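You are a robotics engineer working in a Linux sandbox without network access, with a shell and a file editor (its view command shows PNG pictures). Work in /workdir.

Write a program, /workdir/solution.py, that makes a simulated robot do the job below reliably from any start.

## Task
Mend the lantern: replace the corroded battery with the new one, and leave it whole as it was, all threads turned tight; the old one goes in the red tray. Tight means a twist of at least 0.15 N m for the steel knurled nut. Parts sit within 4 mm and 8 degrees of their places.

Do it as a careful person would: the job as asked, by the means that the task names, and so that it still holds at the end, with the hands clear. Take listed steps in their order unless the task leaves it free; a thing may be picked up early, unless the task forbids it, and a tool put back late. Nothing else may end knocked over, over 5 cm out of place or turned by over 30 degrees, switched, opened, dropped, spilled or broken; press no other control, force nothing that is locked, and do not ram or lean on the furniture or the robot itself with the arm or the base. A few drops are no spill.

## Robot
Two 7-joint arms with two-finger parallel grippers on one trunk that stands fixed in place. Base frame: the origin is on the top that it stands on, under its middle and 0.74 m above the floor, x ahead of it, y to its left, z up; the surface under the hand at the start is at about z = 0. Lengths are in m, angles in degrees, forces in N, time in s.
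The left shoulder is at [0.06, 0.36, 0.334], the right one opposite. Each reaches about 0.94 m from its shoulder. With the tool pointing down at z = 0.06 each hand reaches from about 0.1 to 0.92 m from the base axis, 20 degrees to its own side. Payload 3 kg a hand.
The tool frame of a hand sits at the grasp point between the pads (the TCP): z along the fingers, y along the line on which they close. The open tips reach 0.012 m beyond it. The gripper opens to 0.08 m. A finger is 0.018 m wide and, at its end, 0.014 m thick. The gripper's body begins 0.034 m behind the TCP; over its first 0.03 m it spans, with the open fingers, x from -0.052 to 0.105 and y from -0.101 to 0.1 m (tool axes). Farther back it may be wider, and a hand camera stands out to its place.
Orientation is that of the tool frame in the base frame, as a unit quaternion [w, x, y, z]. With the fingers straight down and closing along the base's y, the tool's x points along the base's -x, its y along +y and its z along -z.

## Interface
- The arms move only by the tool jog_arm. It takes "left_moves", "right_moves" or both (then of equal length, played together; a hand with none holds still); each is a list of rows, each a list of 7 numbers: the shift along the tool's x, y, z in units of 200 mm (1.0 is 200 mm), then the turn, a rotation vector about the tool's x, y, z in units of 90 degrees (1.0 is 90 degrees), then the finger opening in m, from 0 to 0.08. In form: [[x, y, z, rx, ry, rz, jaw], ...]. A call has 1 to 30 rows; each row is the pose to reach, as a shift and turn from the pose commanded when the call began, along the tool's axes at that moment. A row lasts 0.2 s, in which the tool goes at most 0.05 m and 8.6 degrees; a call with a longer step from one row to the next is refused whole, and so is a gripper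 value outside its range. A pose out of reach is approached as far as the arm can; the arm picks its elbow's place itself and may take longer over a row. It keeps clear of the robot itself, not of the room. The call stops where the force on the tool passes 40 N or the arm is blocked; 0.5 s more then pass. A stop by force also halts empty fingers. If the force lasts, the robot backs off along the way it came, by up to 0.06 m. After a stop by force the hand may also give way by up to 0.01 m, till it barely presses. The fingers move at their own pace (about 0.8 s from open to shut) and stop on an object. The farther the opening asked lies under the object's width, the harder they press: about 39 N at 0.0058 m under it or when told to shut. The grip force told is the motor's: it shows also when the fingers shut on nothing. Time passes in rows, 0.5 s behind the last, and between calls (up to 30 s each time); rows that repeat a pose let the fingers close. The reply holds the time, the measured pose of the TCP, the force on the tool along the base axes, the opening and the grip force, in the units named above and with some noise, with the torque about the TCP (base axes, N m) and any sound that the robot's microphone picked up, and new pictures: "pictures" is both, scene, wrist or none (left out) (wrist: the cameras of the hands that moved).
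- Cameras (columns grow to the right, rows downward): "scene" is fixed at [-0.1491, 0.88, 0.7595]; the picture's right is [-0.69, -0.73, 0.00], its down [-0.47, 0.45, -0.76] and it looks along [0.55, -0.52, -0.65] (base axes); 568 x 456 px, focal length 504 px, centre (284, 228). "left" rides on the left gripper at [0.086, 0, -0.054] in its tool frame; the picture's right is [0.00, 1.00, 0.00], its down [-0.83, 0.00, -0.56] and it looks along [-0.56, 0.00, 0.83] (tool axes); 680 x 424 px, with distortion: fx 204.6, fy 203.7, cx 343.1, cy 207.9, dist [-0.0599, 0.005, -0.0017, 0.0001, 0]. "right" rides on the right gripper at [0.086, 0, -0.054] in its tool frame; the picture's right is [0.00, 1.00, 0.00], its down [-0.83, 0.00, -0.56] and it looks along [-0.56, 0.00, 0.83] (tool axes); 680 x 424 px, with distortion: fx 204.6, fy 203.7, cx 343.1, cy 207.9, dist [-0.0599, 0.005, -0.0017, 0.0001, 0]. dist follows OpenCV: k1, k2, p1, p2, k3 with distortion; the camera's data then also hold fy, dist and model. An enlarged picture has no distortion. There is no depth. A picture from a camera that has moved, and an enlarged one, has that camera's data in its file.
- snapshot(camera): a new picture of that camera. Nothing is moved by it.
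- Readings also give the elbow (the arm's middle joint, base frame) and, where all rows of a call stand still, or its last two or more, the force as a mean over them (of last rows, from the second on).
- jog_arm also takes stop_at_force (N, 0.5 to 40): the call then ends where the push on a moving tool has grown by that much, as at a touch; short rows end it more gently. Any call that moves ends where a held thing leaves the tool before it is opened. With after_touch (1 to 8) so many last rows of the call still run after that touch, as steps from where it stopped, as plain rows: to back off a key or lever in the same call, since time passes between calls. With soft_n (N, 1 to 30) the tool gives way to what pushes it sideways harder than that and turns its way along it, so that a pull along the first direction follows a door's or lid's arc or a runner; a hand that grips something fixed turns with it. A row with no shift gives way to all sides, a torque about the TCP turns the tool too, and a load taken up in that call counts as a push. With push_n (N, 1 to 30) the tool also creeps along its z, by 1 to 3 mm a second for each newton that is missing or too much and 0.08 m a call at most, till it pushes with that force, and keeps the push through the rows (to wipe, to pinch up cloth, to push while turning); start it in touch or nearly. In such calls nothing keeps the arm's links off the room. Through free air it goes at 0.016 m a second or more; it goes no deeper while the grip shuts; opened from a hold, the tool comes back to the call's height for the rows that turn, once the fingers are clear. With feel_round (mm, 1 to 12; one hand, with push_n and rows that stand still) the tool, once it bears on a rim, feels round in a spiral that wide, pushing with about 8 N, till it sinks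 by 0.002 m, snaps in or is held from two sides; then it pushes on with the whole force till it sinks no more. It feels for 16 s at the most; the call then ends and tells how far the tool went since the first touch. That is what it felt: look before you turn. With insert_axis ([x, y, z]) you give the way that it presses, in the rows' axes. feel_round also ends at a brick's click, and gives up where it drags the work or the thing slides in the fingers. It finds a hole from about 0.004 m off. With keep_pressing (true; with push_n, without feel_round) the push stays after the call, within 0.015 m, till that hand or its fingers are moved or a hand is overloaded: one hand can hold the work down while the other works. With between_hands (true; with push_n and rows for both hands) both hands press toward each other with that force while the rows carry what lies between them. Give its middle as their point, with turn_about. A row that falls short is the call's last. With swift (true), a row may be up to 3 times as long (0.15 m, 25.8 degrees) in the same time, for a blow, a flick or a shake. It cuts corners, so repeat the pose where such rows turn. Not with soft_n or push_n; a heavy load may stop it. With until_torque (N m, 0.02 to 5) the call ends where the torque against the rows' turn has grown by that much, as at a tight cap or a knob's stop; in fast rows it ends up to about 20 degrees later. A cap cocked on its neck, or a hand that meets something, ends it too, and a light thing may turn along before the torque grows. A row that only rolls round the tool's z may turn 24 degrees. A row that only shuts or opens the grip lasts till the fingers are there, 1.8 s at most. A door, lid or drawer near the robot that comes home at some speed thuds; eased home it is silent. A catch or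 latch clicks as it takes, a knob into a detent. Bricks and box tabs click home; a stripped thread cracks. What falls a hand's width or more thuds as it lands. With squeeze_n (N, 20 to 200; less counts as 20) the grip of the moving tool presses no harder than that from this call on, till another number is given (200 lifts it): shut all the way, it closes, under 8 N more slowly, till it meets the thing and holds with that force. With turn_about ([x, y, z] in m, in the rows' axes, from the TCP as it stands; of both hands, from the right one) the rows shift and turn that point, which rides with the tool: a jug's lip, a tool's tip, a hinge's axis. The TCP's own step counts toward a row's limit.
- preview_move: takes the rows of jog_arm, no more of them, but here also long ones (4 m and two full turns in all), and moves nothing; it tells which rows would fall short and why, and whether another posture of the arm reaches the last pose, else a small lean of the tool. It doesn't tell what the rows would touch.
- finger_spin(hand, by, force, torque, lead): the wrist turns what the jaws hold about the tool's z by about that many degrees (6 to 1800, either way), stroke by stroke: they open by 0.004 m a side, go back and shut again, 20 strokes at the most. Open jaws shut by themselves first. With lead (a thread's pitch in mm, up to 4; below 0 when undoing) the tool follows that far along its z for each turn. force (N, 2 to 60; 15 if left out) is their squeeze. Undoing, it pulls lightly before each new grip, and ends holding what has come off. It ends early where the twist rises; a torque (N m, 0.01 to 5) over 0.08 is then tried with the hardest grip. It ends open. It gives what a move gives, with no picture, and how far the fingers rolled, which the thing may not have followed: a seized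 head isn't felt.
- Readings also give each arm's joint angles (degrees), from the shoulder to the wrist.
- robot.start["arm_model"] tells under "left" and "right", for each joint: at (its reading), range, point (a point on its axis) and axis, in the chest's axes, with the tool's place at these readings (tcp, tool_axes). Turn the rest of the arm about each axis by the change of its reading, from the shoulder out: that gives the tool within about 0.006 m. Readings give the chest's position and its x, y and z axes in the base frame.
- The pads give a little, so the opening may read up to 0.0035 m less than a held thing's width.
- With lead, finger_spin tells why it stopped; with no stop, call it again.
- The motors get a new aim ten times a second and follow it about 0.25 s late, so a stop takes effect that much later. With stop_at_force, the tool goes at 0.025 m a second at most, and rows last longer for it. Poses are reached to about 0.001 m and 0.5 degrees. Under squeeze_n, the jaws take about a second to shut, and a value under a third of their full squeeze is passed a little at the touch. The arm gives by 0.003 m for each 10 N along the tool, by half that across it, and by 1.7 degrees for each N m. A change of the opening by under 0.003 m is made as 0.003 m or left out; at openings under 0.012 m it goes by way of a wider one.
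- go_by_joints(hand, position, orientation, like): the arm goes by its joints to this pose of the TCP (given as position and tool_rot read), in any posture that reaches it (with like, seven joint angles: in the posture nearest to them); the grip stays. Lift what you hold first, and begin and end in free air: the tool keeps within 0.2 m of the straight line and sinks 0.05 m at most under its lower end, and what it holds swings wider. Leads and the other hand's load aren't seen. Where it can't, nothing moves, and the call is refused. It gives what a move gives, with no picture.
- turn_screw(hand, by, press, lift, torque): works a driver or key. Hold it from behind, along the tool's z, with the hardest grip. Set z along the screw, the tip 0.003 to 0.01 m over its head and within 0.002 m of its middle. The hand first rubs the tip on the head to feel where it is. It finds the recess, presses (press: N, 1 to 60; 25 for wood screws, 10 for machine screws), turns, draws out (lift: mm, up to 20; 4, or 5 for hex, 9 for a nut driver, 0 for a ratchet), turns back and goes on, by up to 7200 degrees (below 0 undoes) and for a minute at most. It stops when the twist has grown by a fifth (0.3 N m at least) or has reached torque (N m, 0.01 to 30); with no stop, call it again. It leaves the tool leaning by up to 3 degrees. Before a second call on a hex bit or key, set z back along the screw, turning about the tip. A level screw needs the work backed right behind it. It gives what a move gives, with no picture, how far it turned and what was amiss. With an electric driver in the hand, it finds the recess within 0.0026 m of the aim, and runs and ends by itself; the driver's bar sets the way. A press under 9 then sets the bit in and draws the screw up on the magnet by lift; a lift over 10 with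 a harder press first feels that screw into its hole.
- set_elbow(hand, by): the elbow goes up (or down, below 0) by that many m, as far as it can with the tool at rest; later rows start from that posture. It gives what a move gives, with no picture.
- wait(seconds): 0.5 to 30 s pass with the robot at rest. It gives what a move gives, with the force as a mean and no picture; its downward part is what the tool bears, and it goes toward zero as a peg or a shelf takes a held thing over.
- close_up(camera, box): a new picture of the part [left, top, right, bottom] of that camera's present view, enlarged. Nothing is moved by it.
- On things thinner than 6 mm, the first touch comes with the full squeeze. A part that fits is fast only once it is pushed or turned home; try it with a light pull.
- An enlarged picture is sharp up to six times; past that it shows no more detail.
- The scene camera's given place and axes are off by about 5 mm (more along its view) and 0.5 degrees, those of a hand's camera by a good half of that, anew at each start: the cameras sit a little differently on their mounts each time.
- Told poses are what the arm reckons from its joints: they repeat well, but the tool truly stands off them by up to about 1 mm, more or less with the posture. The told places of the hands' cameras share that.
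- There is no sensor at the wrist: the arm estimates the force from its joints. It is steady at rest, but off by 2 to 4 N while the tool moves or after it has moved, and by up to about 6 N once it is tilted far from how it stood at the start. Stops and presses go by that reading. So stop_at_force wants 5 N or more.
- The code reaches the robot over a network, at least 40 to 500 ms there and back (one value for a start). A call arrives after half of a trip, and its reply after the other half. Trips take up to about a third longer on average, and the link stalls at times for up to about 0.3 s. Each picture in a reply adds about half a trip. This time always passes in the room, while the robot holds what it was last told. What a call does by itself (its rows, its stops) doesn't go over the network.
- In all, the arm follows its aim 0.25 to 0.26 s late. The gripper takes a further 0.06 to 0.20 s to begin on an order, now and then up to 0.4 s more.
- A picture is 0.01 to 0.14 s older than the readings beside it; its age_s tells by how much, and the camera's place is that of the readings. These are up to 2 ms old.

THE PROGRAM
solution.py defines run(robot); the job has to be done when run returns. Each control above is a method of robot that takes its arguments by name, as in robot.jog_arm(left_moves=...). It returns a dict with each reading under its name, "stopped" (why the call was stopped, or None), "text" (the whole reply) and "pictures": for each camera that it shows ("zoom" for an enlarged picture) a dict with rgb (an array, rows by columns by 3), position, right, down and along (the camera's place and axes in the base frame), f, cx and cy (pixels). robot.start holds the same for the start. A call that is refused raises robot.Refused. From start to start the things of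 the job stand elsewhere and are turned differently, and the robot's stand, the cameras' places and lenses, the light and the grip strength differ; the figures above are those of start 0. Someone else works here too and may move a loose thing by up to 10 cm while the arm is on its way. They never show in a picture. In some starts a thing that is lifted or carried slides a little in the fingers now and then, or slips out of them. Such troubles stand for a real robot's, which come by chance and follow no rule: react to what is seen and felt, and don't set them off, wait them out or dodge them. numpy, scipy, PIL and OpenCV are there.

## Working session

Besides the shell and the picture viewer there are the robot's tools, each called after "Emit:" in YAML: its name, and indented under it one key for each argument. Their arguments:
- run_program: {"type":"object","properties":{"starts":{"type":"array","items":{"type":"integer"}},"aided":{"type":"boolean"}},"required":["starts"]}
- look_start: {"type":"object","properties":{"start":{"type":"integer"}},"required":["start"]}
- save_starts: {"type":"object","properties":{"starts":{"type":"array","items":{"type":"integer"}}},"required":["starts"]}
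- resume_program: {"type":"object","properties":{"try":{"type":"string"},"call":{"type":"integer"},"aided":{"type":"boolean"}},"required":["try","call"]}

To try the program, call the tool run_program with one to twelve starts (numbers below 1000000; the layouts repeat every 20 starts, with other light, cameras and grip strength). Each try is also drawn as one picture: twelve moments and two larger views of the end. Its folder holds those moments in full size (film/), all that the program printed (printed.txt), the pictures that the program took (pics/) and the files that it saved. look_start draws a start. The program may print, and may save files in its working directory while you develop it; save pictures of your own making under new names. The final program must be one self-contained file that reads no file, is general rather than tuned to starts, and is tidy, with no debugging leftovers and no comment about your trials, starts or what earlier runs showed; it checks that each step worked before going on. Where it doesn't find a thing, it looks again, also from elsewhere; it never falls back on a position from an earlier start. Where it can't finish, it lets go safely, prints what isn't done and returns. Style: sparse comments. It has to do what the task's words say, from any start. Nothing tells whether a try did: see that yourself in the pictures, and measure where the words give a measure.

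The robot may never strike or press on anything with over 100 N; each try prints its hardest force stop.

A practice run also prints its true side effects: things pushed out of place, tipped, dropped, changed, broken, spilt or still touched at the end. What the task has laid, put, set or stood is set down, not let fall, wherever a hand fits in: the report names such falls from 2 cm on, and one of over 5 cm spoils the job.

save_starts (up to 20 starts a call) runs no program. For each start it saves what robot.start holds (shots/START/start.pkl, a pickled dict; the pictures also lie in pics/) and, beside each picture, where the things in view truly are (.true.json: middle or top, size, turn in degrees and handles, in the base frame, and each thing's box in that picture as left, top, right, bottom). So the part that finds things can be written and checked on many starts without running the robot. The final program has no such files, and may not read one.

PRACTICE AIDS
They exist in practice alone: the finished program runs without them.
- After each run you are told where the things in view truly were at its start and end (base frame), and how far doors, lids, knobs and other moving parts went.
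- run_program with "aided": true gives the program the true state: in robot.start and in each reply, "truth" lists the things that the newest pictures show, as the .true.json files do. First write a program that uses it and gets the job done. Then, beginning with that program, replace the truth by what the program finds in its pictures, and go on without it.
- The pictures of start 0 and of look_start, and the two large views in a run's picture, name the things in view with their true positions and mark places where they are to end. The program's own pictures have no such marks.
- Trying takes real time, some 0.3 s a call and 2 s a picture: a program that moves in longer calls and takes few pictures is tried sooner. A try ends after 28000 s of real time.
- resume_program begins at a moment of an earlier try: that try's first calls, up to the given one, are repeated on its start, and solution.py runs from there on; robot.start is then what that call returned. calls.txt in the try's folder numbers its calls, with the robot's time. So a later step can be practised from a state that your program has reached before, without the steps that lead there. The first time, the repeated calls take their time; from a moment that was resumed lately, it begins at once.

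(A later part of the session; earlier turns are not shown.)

View /workdir/v/m_all.png

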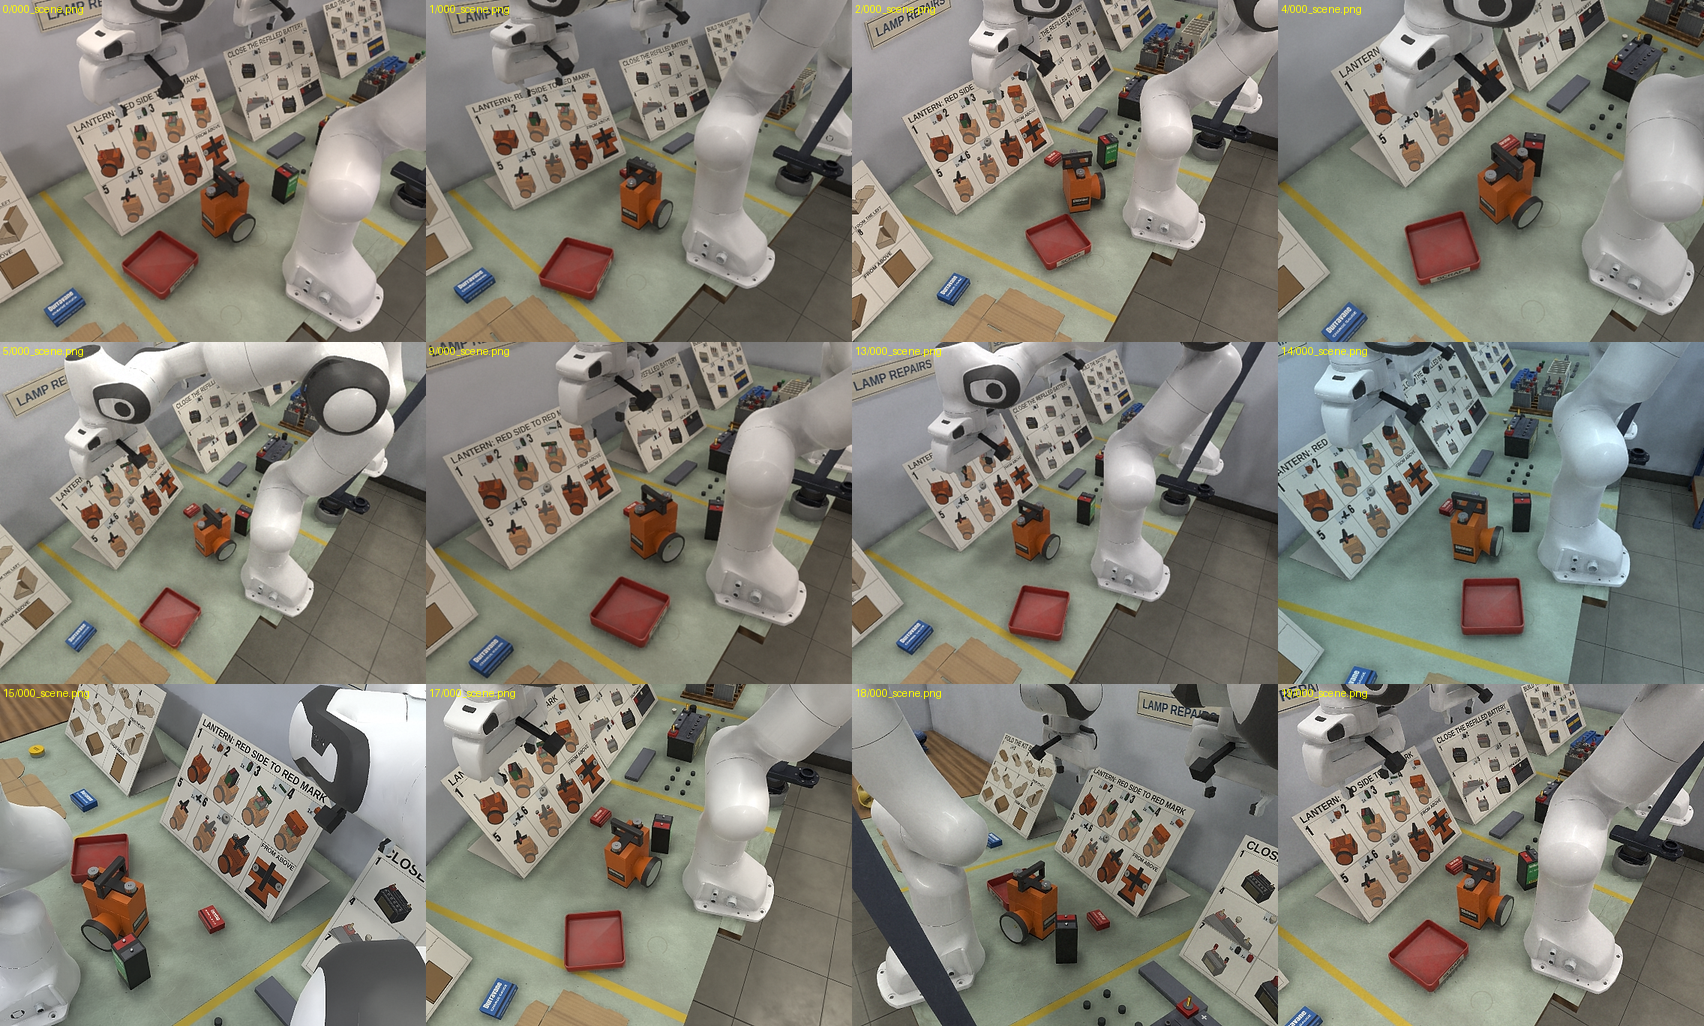

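```bash
cd /workdir; cat > src/motion.py <<'E'
import cv2
import numpy as np
from scipy import ndimage
from scipy.optimize import least_squares
from scipy.spatial.transform import Rotation

UP = np.array([0.0, 0.0, 1.0])
DOWN = np.diag([-1.0, 1.0, -1.0])


class Trouble(Exception):
    pass


def turn(axis, degrees):
    return Rotation.from_euler(axis, degrees, degrees=True).as_matrix()


def down(yaw, pitch=0.0):
    """Fingers down, hand camera looking toward yaw; pitch leans the wrist that way too."""
    return turn('z', yaw) @ turn('y', pitch) @ DOWN


def wrap(angle, period=360.0):
    return (angle + period / 2) % period - period / 2


def heading(v):
    return float(np.degrees(np.arctan2(v[1], v[0])))


def yaw_of(R):
    return heading([R[1, 1], -R[0, 1]])


def rotvec(R):
    return Rotation.from_matrix(R).as_rotvec()


def spin(v):
    return Rotation.from_rotvec(v).as_matrix()


class Arm:
    def __init__(self, robot, hand):
        self.robot, self.hand, self.jaw = robot, hand, 0.08
        model = robot.start['arm_model'][hand]
        self.shoulder = np.add(robot.start['chest position'], model['point'][0])
        self.roll_middle = -45.0 if hand == 'left' else 45.0
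        self.read(robot.start)

    def read(self, reply):
        w, x, y, z = reply[self.hand + '_tool_rot']
        self.R = Rotation.from_quat([x, y, z, w]).as_matrix()
        self.p = np.array(reply[self.hand + '_position'], float)
        self.force = np.array(reply[self.hand + '_ft_force'], float)
        self.torque = np.array(reply[self.hand + '_ft_torque'], float)
        self.width = reply[self.hand + '_width']
        self.reply = reply
        return reply

    def roll(self, p, yaw):
        """The last joint's turn away from the middle of its range."""
        return wrap(yaw - heading(p - self.shoulder) - self.roll_middle)

    def row(self, p, R, jaw):
        shift = self.R.T @ (p - self.p) / 0.2
        return [*shift.tolist(), *(rotvec(self.R.T @ R) / (np.pi / 2)).tolist(), float(jaw)]

    def jog(self, rows, **options):
        return self.read(self.robot.jog_arm(**{self.hand + '_moves': rows}, **options))

    def line(self, p0, R0, p1, R1, arc):
        """Pose as a function of 0..1; with arc, the way leads round the shoulder."""
        a0, a1 = heading(p0 - self.shoulder), heading(p1 - self.shoulder)
        r0, r1 = np.hypot(*(p0 - self.shoulder)[:2]), np.hypot(*(p1 - self.shoulder)[:2])
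        y0, y1 = yaw_of(R0), yaw_of(R1)
        sweep = self.roll(p1, y1) - self.roll(p0, y0) + a1 - a0
        lean = turn('z', -y0) @ R0
        change = rotvec(lean.T @ turn('z', -y1) @ R1)

        def pose(t):
            p = p0 + (p1 - p0) * t
            if arc:
                a = np.radians(a0 + (a1 - a0) * t)
                p[:2] = self.shoulder[:2] + (r0 + (r1 - r0) * t) * np.array([np.cos(a), np.sin(a)])
            return p, turn('z', y0 + sweep * t) @ lean @ spin(change * t)
        return pose

    def steps(self, goals, step, arc):
        poses, (p0, R0) = [], (self.p, self.R)
        for p1, R1 in goals:
            pose = self.line(p0, R0, np.array(p1, float), R1, arc)
            a, b = pose(0.0), pose(0.01)
            c, d = pose(0.99), pose(1.0)
            length = 100 * max(np.linalg.norm(b[0] - a[0]), np.linalg.norm(d[0] - c[0]))
            angle = 100 * np.degrees(np.linalg.norm(rotvec(a[1].T @ b[1])))
            n = max(1, int(np.ceil(max(length / step, angle / min(8.0, step * 270)))))
            poses += [pose(k / n) for k in range(1, n + 1)]
            p0, R0 = poses[-1]
        return poses

    def follow(self, goals, jaw=None, step=0.04, arc=False, **options):
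        """Go through the poses; returns why the arm stopped, or None."""
        self.jaw = self.jaw if jaw is None else jaw
        poses = self.steps(goals, step, arc)
        for k in range(0, len(poses), 30):
            stopped = self.jog([self.row(p, R, self.jaw) for p, R in poses[k:k + 30]], **options)['stopped']
            if stopped:
                return stopped
        return None

    def go(self, p, R=None, **options):
        return self.follow([(p, self.R if R is None else R)], **options)
E
cat > src/dev.py <<'E'

import pickle, json, time
def truth(rep, name):
    return [t for t in rep.get('truth', []) if t['name'] == name]
def note(rep):
    for l in rep['text'].split('\n'):
        if not l.startswith(('time','left_','right_','chest')) and 'joints allow' not in l: print('    |', l)
def show(s, tag=''):
    print(tag, 't=%.1f' % s.reply['time'], 'p', s.p.round(4), 'yaw %.1f' % yaw_of(s.R), 'tilt %.1f' % np.degrees(np.arccos(min(1,-s.R[2,2]))), 'f', s.force, 'tq', s.torque, 'w', s.width, 'g', s.reply[s.hand+'_grip_force'], 'J', s.reply[s.hand+'_joint angles'], 'STOP', s.reply['stopped'])
    note(s.reply)
LOG = []
def keep(tag, rep, pic):
    LOG.append(dict(tag=tag, pic=pic, rep={k: v for k, v in rep.items() if k != 'pictures'}))
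def dump():
    pickle.dump(LOG, open('log.pkl', 'wb'))
E
cat src/motion.py src/dev.py - > solution.py <<'E'

def run(robot):
    L, Rr = Arm(robot, 'left'), Arm(robot, 'right')
    T = {}
    def see(arm, tag):
        rep = arm.reply
        keep(tag, rep, rep['pictures'][arm.hand])
        for t in rep['truth']:
            if t['name'] in ('lantern hood', 'new battery', 'red tray'):
                c = t['centre'] + [t['yaw']]
                if T.get(t['name']) != c: print(tag, rep['time'], t['name'], c)
                T[t['name']] = c
    see(L, 'startL'); see(Rr, 'startR'); keep('scene', robot.start, robot.start['pictures']['scene'])
    t0 = time.time()
    for tag, p, R in [('A', (0.34, 0.58, 0.33), down(30, 25)), ('B', (0.36, 0.30, 0.33), down(-15, 25)), ('C', (0.47, 0.40, 0.36), down(-175))]:
        L.go(p, R, arc=True, pictures='wrist'); show(L, tag); see(L, tag)
    L.go((0.34, 0.58, 0.36), down(0), arc=True); show(L)
    Rr.go((0.34, 0.10, 0.30), down(60, 15), arc=True, pictures='wrist'); show(Rr, 'D'); see(Rr, 'D')
    print('real', time.time() - t0)
    b = T['new battery']
    for k in range(4):
        yaw = wrap(b[3] + 90 * k)
        p = np.array([b[0], b[1], 0.09])
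        if abs(Rr.roll(p, yaw)) > 155: continue
        poses = Rr.steps([(p + [0, 0, 0.13], down(yaw))], 0.04, True)
        poses = poses[::3] + [(p + [0, 0, h], down(yaw)) for h in (0.13, 0.1, 0.07, 0.04, 0.02, 0)]
        t0 = time.time()
        rep = robot.preview_move(right_moves=[Rr.row(p, R, 0.07) for p, R in poses])
        print('battery', b, 'yaw', yaw, len(poses), 'rows', round(time.time() - t0, 1), {k: v for k, v in rep.items() if k != 'truth' and not k.startswith(('left', 'right', 'chest'))})
    Rr.go((0.45, -0.12, 0.40), down(30), arc=True); show(Rr)
    L.go((0.37, 0.41, 0.30), down(0, 25), arc=True); show(L)
    b = T['lantern hood']
    for pitch in (15, 25, 35):
        p = np.array([b[0], b[1], 0.162]); yaw = b[3] + 90
        poses = [(p + [0, 0, h], down(yaw, pitch)) for h in (0.08, 0.06, 0.04, 0.02, 0)]
        rep = robot.preview_move(left_moves=[L.row(p, R, 0.04) for p, R in poses])
        print('handle', b, 'pitch', pitch, rep['text'])
    dump()
E
```

```text
(no output)
```

Emit:
run_program:
  starts: [1,2,5,8,9,14,15,17,18,19]
  aided: true

```text
start 1: the program ran to its end; ended at 23 s after 13 calls; force stops 0; side effects: none; picture: runs/011_start1/film.png
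truly, at the start (base frame, m): orange lantern middle [0.231, 0.401, 0.074], turned -83.0 degrees; new battery middle [0.337, 0.326, 0.053], turned -90.0 degrees; lantern hood middle [0.254, 0.403, 0.101], turned -83.0 degrees; lantern handle middle [0.254, 0.403, 0.147], turned -83.0 degrees; steel knurled nut middle [0.248, 0.446, 0.138], turned -83.0 degrees; steel knurled nut middle [0.259, 0.361, 0.138], turned -83.0 degrees; scrap tray top [0.235, 0.641, 0.004], turned -67.0 degrees; leaflet middle [0.607, 0.409, 0.133], turned -94.0 degrees; leaflet middle [0.582, -0.12, 0.133], turned -90.0 degrees; long valve cover middle [0.398, 0.03, 0.007], turned -90.0 degrees; red bolt carton middle [0.408, 0.284, 0.01], turned -98.0 degrees; rubber valve cap middle [0.283, 0.094, 0.006], turned -90.0 degrees; rubber valve cap middle [0.283, 0.048, 0.006], turned -90.0 degrees; rubber valve cap middle [0.283, 0.002, 0.006], turned -90.0 degrees; refilled battery middle [0.298, -0.12, 0.058], turned -90.0 degrees; red tray middle [0.235, 0.641, 0.015], turned -67.0 degrees
truly, at the end (base frame, m): orange lantern middle [0.231, 0.401, 0.074], turned -83.0 degrees; new battery middle [0.337, 0.326, 0.053], turned -90.0 degrees; lantern hood middle [0.254, 0.403, 0.101], turned -83.0 degrees; lantern handle middle [0.254, 0.403, 0.147], turned -83.0 degrees; steel knurled nut middle [0.248, 0.446, 0.138], turned -83.0 degrees; steel knurled nut middle [0.259, 0.361, 0.138], turned -83.0 degrees; scrap tray top [0.235, 0.641, 0.004], turned -67.0 degrees; leaflet middle [0.607, 0.409, 0.133], turned -94.0 degrees; red bolt carton middle [0.408, 0.284, 0.01], turned -98.0 degrees; leaflet middle [0.582, -0.12, 0.133], turned -90.0 degrees; refilled battery middle [0.298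, -0.12, 0.058], turned -90.0 degrees; red tray middle [0.235, 0.641, 0.015], turned -67.0 degrees; long valve cover middle [0.398, 0.03, 0.007], turned -90.0 degrees; rubber valve cap middle [0.283, 0.094, 0.006], turned -90.0 degrees; rubber valve cap middle [0.283, 0.002, 0.006], turned -90.0 degrees
truly, parts that move: flat brown box inner wall turns from 90 (shut) to 0 (open) degrees: 0 at the start, 0 to 0 on the way, 0 at the end; flat brown box right front ear turns from 90 (shut) to 0 (open) degrees: -0 at the start, -0 to -0 on the way, -0 at the end
startL 0.0 new battery [0.337, 0.326, 0.053, -90.0]
startL 0.0 lantern hood [0.254, 0.403, 0.101, -83.0]
startL 0.0 red tray [0.235, 0.641, 0.015, -67.0]
A t=1.6 p [0.34   0.5796 0.3303] yaw 30.4 tilt 24.9 f [1.4 0.8 0.9] tq [0.08 0.07 0.03] w 0.08 g 0.0 J [-30.4, -17.5, -5.7, 135.1, -3.9, 87.2, -4.1] STOP None
B t=4.3 p [0.358  0.2998 0.33  ] yaw -15.5 tilt 24.9 f [0.5 0.8 1.7] tq [0.12 0.   0.09] w 0.08 g 0.0 J [-4.9, -27.8, 15.4, 143.4, 4.0, 88.4, -9.2] STOP None
C t=9.3 p [0.4704 0.4007 0.3607] yaw -175.3 tilt 0.4 f [ 0.4 -0.8 -0.6] tq [-0.02 -0.01  0.09] w 0.08 g 0.0 J [23.4, -27.8, -26.0, 139.5, -13.1, 66.6, -169.9] STOP None
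 t=14.6 p [0.3381 0.5794 0.3589] yaw 0.5 tilt 0.3 f [0.9 1.  1.8] tq [-0.17  0.17 -0.1 ] w 0.08 g 0.0 J [-25.1, -36.9, -11.6, 148.7, -7.3, 67.9, -31.2] STOP None
D t=16.9 p [0.3396 0.1001 0.2999] yaw 60.1 tilt 15.0 f [-0.1  0.5  0.6] tq [-0.04  0.17 -0.01] w 0.08 g 0.1 J [45.3, 9.1, 14.2, 109.7, -2.4, 76.5, 0.4] STOP None
real 21.82659888267517
battery [0.337, 0.326, 0.053, -90.0] yaw 0.0 9 rows 0.4 {'stopped': None, 'text': 'every row is in reach', 'every row is in reach': '', 'pictures': {}}
battery [0.337, 0.326, 0.053, -90.0] yaw 90.0 9 rows 0.3 {'stopped': None, 'text': 'every row is in reach', 'every row is in reach': '', 'pictures': {}}
battery [0.337, 0.326, 0.053, -90.0] yaw -180.0 12 rows 0.3 {'stopped': None, 'text': 'every row is in reach', 'every row is in reach': '', 'pictures': {}}
 t=20.0 p [ 0.4501 -0.1209  0.3999] yaw 30.0 tilt 0.3 f [-1.1  1.7 -1.4] tq [-0.09  0.02 -0.05] w 0.08 g 0.0 J [30.1, -18.2, 1.2, 128.1, 0.7, 69.9, 0.9] STOP None
 t=21.9 p [0.3697 0.4095 0.2994] yaw 0.1 tilt 25.4 f [-0.6  1.   1.4] tq [ 0.06 -0.12  0.  ] w 0.08 g 0.2 J [-14.8, -23.2, 7.2, 145.0, -1.0, 83.2, -8.2] STOP None
handle [0.254, 0.403, 0.101, -83.0] pitch 15 left hand would fall short: row 3, 4, 5 (row 3: the arm would meet the robot's body; short by 0.016 m and 0.0 degrees; no clear posture reaches the last pose from here; it does with the tool turned by [-14.0, -2.0, 4.0] degrees about the base axes)
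handle [0.254, 0.403, 0.101, -83.0] pitch 25 every row is in reach
handle [0.254, 0.403, 0.101, -83.0] pitch 35 every row is in reach

start 2: the program ran to its end; ended at 22 s after 14 calls; force stops 0; side effects: none; picture: runs/011_start2/film.png
truly, at the start (base frame, m): orange lantern middle [0.247, 0.388, 0.074], turned -49.0 degrees; new battery middle [0.257, 0.217, 0.053], turned -125.0 degrees; lantern hood middle [0.265, 0.403, 0.101], turned -49.0 degrees; lantern handle middle [0.265, 0.403, 0.147], turned -49.0 degrees; steel knurled nut middle [0.236, 0.436, 0.138], turned -49.0 degrees; steel knurled nut middle [0.293, 0.371, 0.138], turned -49.0 degrees; scrap tray top [0.225, 0.575, 0.004], turned -121.0 degrees; leaflet middle [0.582, -0.12, 0.133], turned -90.0 degrees; leaflet middle [0.581, 0.401, 0.133], turned -100.0 degrees; long valve cover middle [0.398, 0.03, 0.007], turned -90.0 degrees; red tray middle [0.225, 0.575, 0.015], turned -121.0 degrees
truly, at the end (base frame, m): orange lantern middle [0.247, 0.388, 0.074], turned -49.0 degrees; new battery middle [0.257, 0.217, 0.053], turned -125.0 degrees; lantern hood middle [0.265, 0.403, 0.101], turned -49.0 degrees; lantern handle middle [0.265, 0.403, 0.147], turned -49.0 degrees; steel knurled nut middle [0.236, 0.436, 0.138], turned -49.0 degrees; steel knurled nut middle [0.293, 0.371, 0.138], turned -49.0 degrees; scrap tray top [0.225, 0.575, 0.004], turned -121.0 degrees; leaflet middle [0.581, 0.401, 0.133], turned -100.0 degrees; red bolt carton middle [0.408, 0.284, 0.01], turned -98.0 degrees; leaflet middle [0.582, -0.12, 0.133], turned -90.0 degrees; red tray middle [0.225, 0.575, 0.015], turned -121.0 degrees; refilled battery middle [0.298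, -0.12, 0.058], turned -90.0 degrees; long valve cover middle [0.398, 0.03, 0.007], turned -90.0 degrees; rubber valve cap middle [0.283, 0.094, 0.006], turned -90.0 degrees; rubber valve cap middle [0.283, 0.002, 0.006], turned -90.0 degrees
truly, parts that move: flat brown box inner wall turns from 90 (shut) to 0 (open) degrees: 0 at the start, 0 to 0 on the way, 0 at the end; flat brown box right front ear turns from 90 (shut) to 0 (open) degrees: -0 at the start, -0 to -0 on the way, -0 at the end; flat brown box wall top turns from 90 (shut) to 0 (open) degrees: -0 at the start, -0 to -0 on the way, -0 at the end; flat brown box front wall turns from 90 (shut) to 0 (open) degrees: -0 at the start, -0 to -0 on the way, -0 at the end
startL 0.0 new battery [0.257, 0.217, 0.053, -125.0]
startL 0.0 lantern hood [0.265, 0.403, 0.101, -49.0]
startL 0.0 red tray [0.225, 0.575, 0.015, -121.0]
A t=1.7 p [0.3396 0.5802 0.3301] yaw 30.0 tilt 25.0 f [-1.9 -2.3  1.8] tq [ 0.09 -0.32  0.15] w 0.0801 g 0.1 J [-33.3, -17.4, -3.1, 135.1, -3.5, 87.2, -5.1] STOP None
B t=4.0 p [0.3599 0.2996 0.3301] yaw -15.2 tilt 24.9 f [-2.1 -2.  -2.3] tq [ 0.07 -0.07  0.1 ] w 0.0801 g 0.0 J [-9.2, -28.1, 19.3, 143.1, 5.1, 88.5, -10.4] STOP None
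C t=9.1 p [0.4705 0.4009 0.3602] yaw -175.0 tilt 0.3 f [-1.2 -1.7  0.7] tq [ 0.04 -0.12  0.01] w 0.0801 g 0.0 J [21.2, -27.3, -24.2, 139.6, -11.7, 66.3, -170.8] STOP None
 t=14.2 p [0.3394 0.5789 0.3594] yaw 0.3 tilt 0.4 f [ 1.1 -0.6  0.1] tq [ 0.07  0.15 -0.03] w 0.0801 g 0.0 J [-27.9, -36.7, -8.9, 148.9, -6.0, 67.3, -32.5] STOP None
D t=16.6 p [0.34   0.1001 0.2994] yaw 59.9 tilt 15.0 f [1.2 0.6 1.2] tq [ 0.03  0.16 -0.03] w 0.0801 g 0.0 J [40.5, 9.4, 19.4, 109.7, -3.5, 76.5, 1.4] STOP None
real 24.322399616241455
battery [0.257, 0.217, 0.053, -125.0] yaw -125.0 14 rows 0.4 {'stopped': None, 'text': 'every row is in reach', 'every row is in reach': '', 'pictures': {}}
battery [0.257, 0.217, 0.053, -125.0] yaw -35.0 11 rows 0.4 {'stopped': None, 'text': 'every row is in reach', 'every row is in reach': '', 'pictures': {}}
battery [0.257, 0.217, 0.053, -125.0] yaw 55.0 8 rows 0.4 {'stopped': None, 'text': 'every row is in reach', 'every row is in reach': '', 'pictures': {}}
battery [0.257, 0.217, 0.053, -125.0] yaw 145.0 10 rows 0.3 {'stopped': None, 'text': 'every row is in reach', 'every row is in reach': '', 'pictures': {}}
 t=19.7 p [ 0.4508 -0.1208  0.3996] yaw 30.3 tilt 0.5 f [0.6 0.5 0.8] tq [-0.05  0.15  0.03] w 0.0801 g 0.1 J [25.3, -18.1, 5.5, 128.0, 2.2, 69.9, -0.5] STOP None
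 t=21.6 p [0.369  0.4097 0.3014] yaw -0.1 tilt 25.1 f [ 0.3  1.1 -0.3] tq [-0.26  0.03  0.22] w 0.0801 g 0.0 J [-17.6, -23.9, 9.8, 145.2, -0.2, 83.1, -9.5] STOP None
handle [0.265, 0.403, 0.101, -49.0] pitch 15 every row is in reach
handle [0.265, 0.403, 0.101, -49.0] pitch 25 every row is in reach
handle [0.265, 0.403, 0.101, -49.0] pitch 35 every row is in reach

start 5: the program ran to its end; ended at 22 s after 14 calls; force stops 0; side effects: none; picture: runs/011_start5/film.png
truly, at the start (base frame, m): orange lantern middle [0.239, 0.361, 0.074], turned -105.0 degrees; new battery middle [0.211, 0.244, 0.053], turned -85.0 degrees; lantern hood middle [0.261, 0.354, 0.101], turned -105.0 degrees; lantern handle middle [0.261, 0.354, 0.147], turned -105.0 degrees; steel knurled nut middle [0.273, 0.396, 0.138], turned -105.0 degrees; steel knurled nut middle [0.25, 0.313, 0.138], turned -105.0 degrees; scrap tray top [0.202, 0.636, 0.004], turned -86.0 degrees; leaflet middle [0.576, 0.425, 0.133], turned -81.0 degrees; leaflet middle [0.582, -0.12, 0.133], turned -90.0 degrees; long valve cover middle [0.398, 0.03, 0.007], turned -90.0 degrees; red bolt carton middle [0.408, 0.284, 0.01], turned -98.0 degrees; red tray middle [0.202, 0.636, 0.015], turned -86.0 degrees
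truly, at the end (base frame, m): orange lantern middle [0.239, 0.361, 0.074], turned -105.0 degrees; new battery middle [0.211, 0.244, 0.053], turned -85.0 degrees; lantern hood middle [0.261, 0.354, 0.101], turned -105.0 degrees; lantern handle middle [0.261, 0.354, 0.147], turned -105.0 degrees; steel knurled nut middle [0.273, 0.396, 0.138], turned -105.0 degrees; steel knurled nut middle [0.25, 0.313, 0.138], turned -105.0 degrees; scrap tray top [0.202, 0.636, 0.004], turned -86.0 degrees; leaflet middle [0.576, 0.425, 0.133], turned -81.0 degrees; red bolt carton middle [0.408, 0.284, 0.01], turned -98.0 degrees; leaflet middle [0.582, -0.12, 0.133], turned -90.0 degrees; refilled battery middle [0.298, -0.12, 0.058], turned -90.0 degrees; red tray middle [0.202, 0.636, 0.015], turned -86.0 degrees; long valve cover middle [0.398, 0.03, 0.007], turned -90.0 degrees; rubber valve cap middle [0.283, 0.094, 0.006], turned -90.0 degrees; rubber valve cap middle [0.283, 0.002, 0.006], turned -90.0 degrees
truly, parts that move: flat brown box inner wall turns from 90 (shut) to 0 (open) degrees: 0 at the start, 0 to 0 on the way, 0 at the end; flat brown box right front ear turns from 90 (shut) to 0 (open) degrees: -0 at the start, -0 to -0 on the way, -0 at the end; flat brown box wall top turns from 90 (shut) to 0 (open) degrees: -0 at the start, -0 to -0 on the way, -0 at the end; flat brown box front wall turns from 90 (shut) to 0 (open) degrees: -0 at the start, -0 to -0 on the way, -0 at the end
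w 0.0801 g 0.1 J [-30.6, -17.2, -5.6, 134.9, -3.9, 87.4, -4.4] STOP None
B t=4.1 p [0.3584 0.2997 0.3287] yaw -15.3 tilt 25.2 f [-0.8  0.9 -0.1] tq [-0.07 -0.12  0.03] w 0.0801 g 0.1 J [-5.1, -27.6, 15.9, 143.4, 3.7, 88.4, -8.7] STOP None
C t=9.0 p [0.4705 0.4005 0.3602] yaw -175.3 tilt 0.4 f [0.  0.  0.5] tq [-0.03 -0.01 -0.07] w 0.0801 g 0.0 J [24.9, -28.4, -27.5, 139.8, -13.5, 66.3, -169.5] STOP None
 t=14.1 p [0.339  0.5791 0.3608] yaw 0.3 tilt 0.3 f [-0.8 -0.3  0.2] tq [ 0.02 -0.14 -0.01] w 0.0801 g 0.1 J [-25.2, -37.0, -11.3, 148.6, -7.5, 67.8, -31.2] STOP None
D t=16.4 p [0.3402 0.0995 0.2998] yaw 60.0 tilt 14.8 f [-0.1  0.1  3. ] tq [ 0.18 -0.03  0.04] w 0.0801 g 0.0 J [44.2, 9.0, 15.4, 109.9, -2.8, 76.3, 0.7] STOP None
real 22.057475090026855
battery [0.211, 0.244, 0.053, -85.0] yaw -85.0 15 rows 3.5 {'stopped': None, 'text': 'right hand would fall short: row 9, 10, 11, 12, 13, 14, 15 (row 9: the arm would meet the other arm; short by 0.024 m and 335.0 degrees; another posture of the arm reaches the last pose)', 'pictures': {}}
battery [0.211, 0.244, 0.053, -85.0] yaw 5.0 9 rows 1.1 {'stopped': None, 'text': 'right hand would fall short: row 4 (row 4: the arm would meet the other arm; short by 0.009 m and 2.0 degrees; another posture of the arm reaches the last pose)', 'pictures': {}}
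battery [0.211, 0.244, 0.053, -85.0] yaw 95.0 8 rows 0.7 {'stopped': None, 'text': 'right hand would fall short: row 3, 4, 5, 6, 7 (row 3: the arm would meet the other arm; short by 0.039 m and 7.0 degrees; another posture of the arm reaches the last pose)', 'pictures': {}}
battery [0.211, 0.244, 0.053, -85.0] yaw -175.0 12 rows 0.3 {'stopped': None, 'text': 'every row is in reach', 'every row is in reach': '', 'pictures': {}}
 t=19.3 p [ 0.4497 -0.1204  0.4002] yaw 29.9 tilt 0.3 f [-2.6  0.8 -0.1] tq [-0.07 -0.32  0.08] w 0.0801 g 0.1 J [29.0, -17.9, 2.3, 127.7, 0.9, 70.5, 1.0] STOP None
 t=21.1 p [0.3693 0.4095 0.2999] yaw -0.0 tilt 25.1 f [0.3 1.  0.2] tq [-0.16  0.13  0.04] w 0.0801 g 0.1 J [-14.8, -23.5, 7.2, 145.2, -0.9, 83.0, -8.6] STOP None
handle [0.261, 0.354, 0.101, -105.0] pitch 15 left hand would fall short: row 4, 5 (row 4: the arm would meet the robot's body; short by 0.02 m and 0.0 degrees; no clear posture reaches the last pose from here; it does with the tool turned by [-14.0, 4.0, 4.0] degrees about the base axes)
handle [0.261, 0.354, 0.101, -105.0] pitch 25 every row is in reach
handle [0.261, 0.354, 0.101, -105.0] pitch 35 every row is in reach

start 8: the program ran to its end; ended at 20 s after 13 calls; force stops 0; side effects: none; picture: runs/011_start8/film.png
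truly, at the start (base frame, m): orange lantern middle [0.296, 0.421, 0.074], turned -79.0 degrees; new battery middle [0.202, 0.277, 0.053], turned -124.0 degrees; lantern hood middle [0.319, 0.426, 0.101], turned -79.0 degrees; lantern handle middle [0.319, 0.426, 0.147], turned -79.0 degrees; steel knurled nut middle [0.311, 0.468, 0.138], turned -79.0 degrees; steel knurled nut middle [0.327, 0.383, 0.138], turned -79.0 degrees; scrap tray top [0.207, 0.607, 0.004], turned -90.0 degrees; leaflet middle [0.582, -0.12, 0.133], turned -90.0 degrees; long valve cover middle [0.398, 0.03, 0.007], turned -90.0 degrees; leaflet middle [0.608, 0.339, 0.133], turned -84.0 degrees; red bolt carton middle [0.408, 0.284, 0.01], turned -98.0 degrees; rubber valve cap middle [0.283, 0.048, 0.006], turned -90.0 degrees; red tray middle [0.207, 0.607, 0.015], turned -90.0 degrees; rubber valve cap middle [0.283, 0.094, 0.006], turned -90.0 degrees; refilled battery middle [0.298, -0.12, 0.058], turned -90.0 degrees; rubber valve cap middle [0.283, 0.002, 0.006], turned -90.0 degrees
truly, at the end (base frame, m): orange lantern middle [0.296, 0.421, 0.074], turned -79.0 degrees; new battery middle [0.202, 0.277, 0.053], turned -124.0 degrees; lantern hood middle [0.319, 0.426, 0.101], turned -79.0 degrees; lantern handle middle [0.319, 0.426, 0.147], turned -79.0 degrees; steel knurled nut middle [0.311, 0.468, 0.138], turned -79.0 degrees; steel knurled nut middle [0.327, 0.383, 0.138], turned -79.0 degrees; scrap tray top [0.207, 0.607, 0.004], turned -90.0 degrees; red bolt carton middle [0.408, 0.284, 0.01], turned -98.0 degrees; leaflet middle [0.608, 0.339, 0.133], turned -84.0 degrees; leaflet middle [0.582, -0.12, 0.133], turned -90.0 degrees; refilled battery middle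 [0.298, -0.12, 0.058], turned -90.0 degrees; red tray middle [0.207, 0.607, 0.015], turned -90.0 degrees; long valve cover middle [0.398, 0.03, 0.007], turned -90.0 degrees; rubber valve cap middle [0.283, 0.094, 0.006], turned -90.0 degrees; rubber valve cap middle [0.283, 0.002, 0.006], turned -90.0 degrees
truly, parts that move: flat brown box inner wall turns from 90 (shut) to 0 (open) degrees: 0 at the start, 0 to 0 on the way, 0 at the end; flat brown box right front ear turns from 90 (shut) to 0 (open) degrees: -0 at the start, -0 to -0 on the way, -0 at the end; flat brown box wall top turns from 90 (shut) to 0 (open) degrees: -0 at the start, -0 to -0 on the way, -0 at the end
0 red tray [0.207, 0.607, 0.015, -90.0]
A t=1.7 p [0.3402 0.5795 0.3302] yaw 30.1 tilt 25.0 f [ 0.3  1.  -0.8] tq [-0.11  0.05  0.13] w 0.08 g 0.1 J [-36.8, -17.4, 0.3, 135.1, -2.8, 87.1, -5.6] STOP None
B t=3.9 p [0.3588 0.2998 0.3306] yaw -15.2 tilt 25.0 f [-0.6  1.8  0.3] tq [-0.13  0.    0.36] w 0.08 g 0.0 J [-12.0, -28.8, 21.8, 143.2, 6.1, 88.8, -11.7] STOP None
C t=8.7 p [0.4707 0.4007 0.3597] yaw -175.0 tilt 0.2 f [-2.   0.  -0.3] tq [-0.12 -0.25  0.06] w 0.08 g 0.1 J [19.0, -26.9, -22.3, 139.7, -10.7, 65.9, -171.6] STOP None
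 t=13.8 p [0.3396 0.5807 0.3596] yaw 0.2 tilt 0.3 f [ 0.1 -0.9  2.8] tq [ 0.2  -0.06  0.09] w 0.08 g 0.0 J [-29.1, -36.2, -8.3, 148.5, -5.0, 67.5, -33.6] STOP None
D t=16.0 p [0.3394 0.1002 0.3004] yaw 60.2 tilt 15.1 f [1.9 0.4 0.2] tq [-0.06  0.2   0.05] w 0.08 g 0.1 J [42.1, 9.2, 17.6, 109.6, -2.9, 76.7, 0.7] STOP None
real 22.035390853881836
battery [0.202, 0.277, 0.053, -124.0] yaw -124.0 14 rows 0.8 {'stopped': None, 'text': 'right hand would fall short: row 8, 9, 10, 11, 12, 13, 14 (row 8: the arm would meet the other arm; short by 0.031 m and 22.0 degrees; no clear posture reaches the last pose from here; it does with the tool turned by [17.0, 25.0, 0.0] degrees about the base axes)', 'pictures': {}}
battery [0.202, 0.277, 0.053, -124.0] yaw 56.0 9 rows 0.5 {'stopped': None, 'text': 'right hand would fall short: row 3, 4, 5, 6, 7, 8, 9 (row 3: the arm would meet the other arm; short by 0.071 m and 4.0 degrees; no clear posture reaches the last pose from here; it does with the tool turned by [17.0, 25.0, 0.0] degrees about the base axes)', 'pictures': {}}
battery [0.202, 0.277, 0.053, -124.0] yaw 146.0 10 rows 0.6 {'stopped': None, 'text': 'right hand would fall short: row 5, 6, 7, 8, 9, 10 (row 5: the arm would meet the other arm; short by 0.009 m and 3.0 degrees; no clear posture reaches the last pose from here; it does with the tool turned by [8.0, 12.0, 0.0] degrees about the base axes)', 'pictures': {}}
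 t=18.6 p [ 0.4499 -0.1216  0.3997] yaw 30.1 tilt 0.2 f [0.7 0.8 0.4] tq [-0.34  0.32 -0.08] w 0.08 g 0.0 J [27.0, -18.2, 4.0, 128.0, 1.4, 70.2, 0.2] STOP None
 t=20.2 p [0.3695 0.409  0.2994] yaw -0.2 tilt 25.2 f [0.9 0.3 1.3] tq [-0.04  0.08  0.14] w 0.08 g 0.1 J [-20.2, -23.9, 12.6, 145.2, 0.3, 82.9, -10.0] STOP None
handle [0.319, 0.426, 0.101, -79.0] pitch 15 every row is in reach
handle [0.319, 0.426, 0.101, -79.0] pitch 25 every row is in reach
handle [0.319, 0.426, 0.101, -79.0] pitch 35 every row is in reach

start 9: the program ran to its end; ended at 24 s after 13 calls; force stops 0; side effects: none; picture: runs/011_start9/film.png
truly, at the start (base frame, m): orange lantern middle [0.265, 0.378, 0.074], turned -107.0 degrees; new battery middle [0.175, 0.246, 0.053], turned -67.0 degrees; lantern hood middle [0.287, 0.371, 0.101], turned -107.0 degrees; lantern handle middle [0.287, 0.371, 0.147], turned -107.0 degrees; steel knurled nut middle [0.3, 0.412, 0.138], turned -107.0 degrees; steel knurled nut middle [0.275, 0.33, 0.138], turned -107.0 degrees; scrap tray top [0.207, 0.583, 0.004], turned -84.0 degrees; leaflet middle [0.582, -0.12, 0.133], turned -90.0 degrees; long valve cover middle [0.398, 0.03, 0.007], turned -90.0 degrees; leaflet middle [0.606, 0.428, 0.133], turned -93.0 degrees; red tray middle [0.207, 0.583, 0.015], turned -84.0 degrees; red bolt carton middle [0.408, 0.284, 0.01], turned -98.0 degrees; refilled battery middle [0.298, -0.12, 0.058], turned -90.0 degrees; rubber valve cap middle [0.283, 0.048, 0.006], turned -90.0 degrees; rubber valve cap middle [0.283, 0.002, 0.006], turned -90.0 degrees; rubber valve cap middle [0.283, 0.094, 0.006], turned -90.0 degrees
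truly, at the end (base frame, m): orange lantern middle [0.265, 0.378, 0.074], turned -107.0 degrees; new battery middle [0.175, 0.246, 0.053], turned -67.0 degrees; lantern hood middle [0.287, 0.371, 0.101], turned -107.0 degrees; lantern handle middle [0.287, 0.371, 0.147], turned -107.0 degrees; steel knurled nut middle [0.3, 0.412, 0.138], turned -107.0 degrees; steel knurled nut middle [0.275, 0.33, 0.138], turned -107.0 degrees; scrap tray top [0.207, 0.583, 0.004], turned -84.0 degrees; leaflet middle [0.606, 0.428, 0.133], turned -93.0 degrees; red bolt carton middle [0.408, 0.284, 0.01], turned -98.0 degrees; leaflet middle [0.582, -0.12, 0.133], turned -90.0 degrees; red tray middle [0.207, 0.583, 0.015], turned -84.0 degrees; refilled battery middle [0.298, -0.12, 0.058], turned -90.0 degrees; long valve cover middle [0.398, 0.03, 0.007], turned -90.0 degrees; rubber valve cap middle [0.283, 0.094, 0.006], turned -90.0 degrees; rubber valve cap middle [0.283, 0.002, 0.006], turned -90.0 degrees
truly, parts that move: flat brown box inner wall turns from 90 (shut) to 0 (open) degrees: 0 at the start, 0 to 0 on the way, 0 at the end; flat brown box right front ear turns from 90 (shut) to 0 (open) degrees: -0 at the start, -0 to -0 on the way, -0 at the end; flat brown box wall top turns from 90 (shut) to 0 (open) degrees: -0 at the start, -0 to -0 on the way, -0 at the end
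red tray [0.207, 0.583, 0.015, -84.0]
A t=1.9 p [0.3401 0.5802 0.3293] yaw 29.9 tilt 25.1 f [-0.6 -0.8  1. ] tq [ 0.1  -0.08  0.01] w 0.08 g 0.0 J [-27.2, -17.4, -8.7, 135.0, -4.7, 87.3, -3.8] STOP None
B t=4.5 p [0.3601 0.2994 0.3304] yaw -14.9 tilt 24.9 f [ 0.  -0.8  1.3] tq [ 0.2   0.14 -0.06] w 0.08 g 0.1 J [-2.3, -27.3, 13.2, 143.1, 3.0, 88.3, -7.4] STOP None
C t=9.7 p [0.4707 0.4007 0.3597] yaw -175.1 tilt 0.5 f [-0.9 -0.9  1. ] tq [ 0.05 -0.25  0.11] w 0.08 g 0.0 J [27.4, -28.6, -29.6, 139.4, -14.5, 67.0, -168.4] STOP None
 t=15.0 p [0.3394 0.579  0.3598] yaw 0.2 tilt 0.6 f [-0.3 -1.5  1.3] tq [ 0.34 -0.12 -0.02] w 0.08 g 0.1 J [-22.7, -37.4, -13.4, 148.8, -8.9, 67.6, -30.0] STOP None
D t=17.4 p [0.3401 0.0991 0.2999] yaw 60.1 tilt 15.0 f [ 0.   0.6 -1. ] tq [-0.08  0.01 -0.25] w 0.08 g 0.1 J [39.0, 9.3, 20.7, 109.8, -3.3, 76.5, 1.1] STOP None
real 21.381978034973145
battery [0.175, 0.246, 0.053, -67.0] yaw 23.0 9 rows 0.9 {'stopped': None, 'text': 'right hand would fall short: row 3, 4, 5, 6, 7, 8, 9 (row 3: the arm would meet the other arm; short by 0.041 m and 7.0 degrees; no clear posture reaches the last pose from here; it does with the tool turned by [11.0, 28.0, 0.0] degrees about the base axes)', 'pictures': {}}
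battery [0.175, 0.246, 0.053, -67.0] yaw 113.0 9 rows 0.6 {'stopped': None, 'text': 'right hand would fall short: row 3, 4, 5, 6, 7, 8, 9 (row 3: the arm would meet the other arm; short by 0.048 m and 11.0 degrees; no clear posture reaches the last pose from here; it does with the tool turned by [6.0, 14.0, 0.0] degrees about the base axes)', 'pictures': {}}
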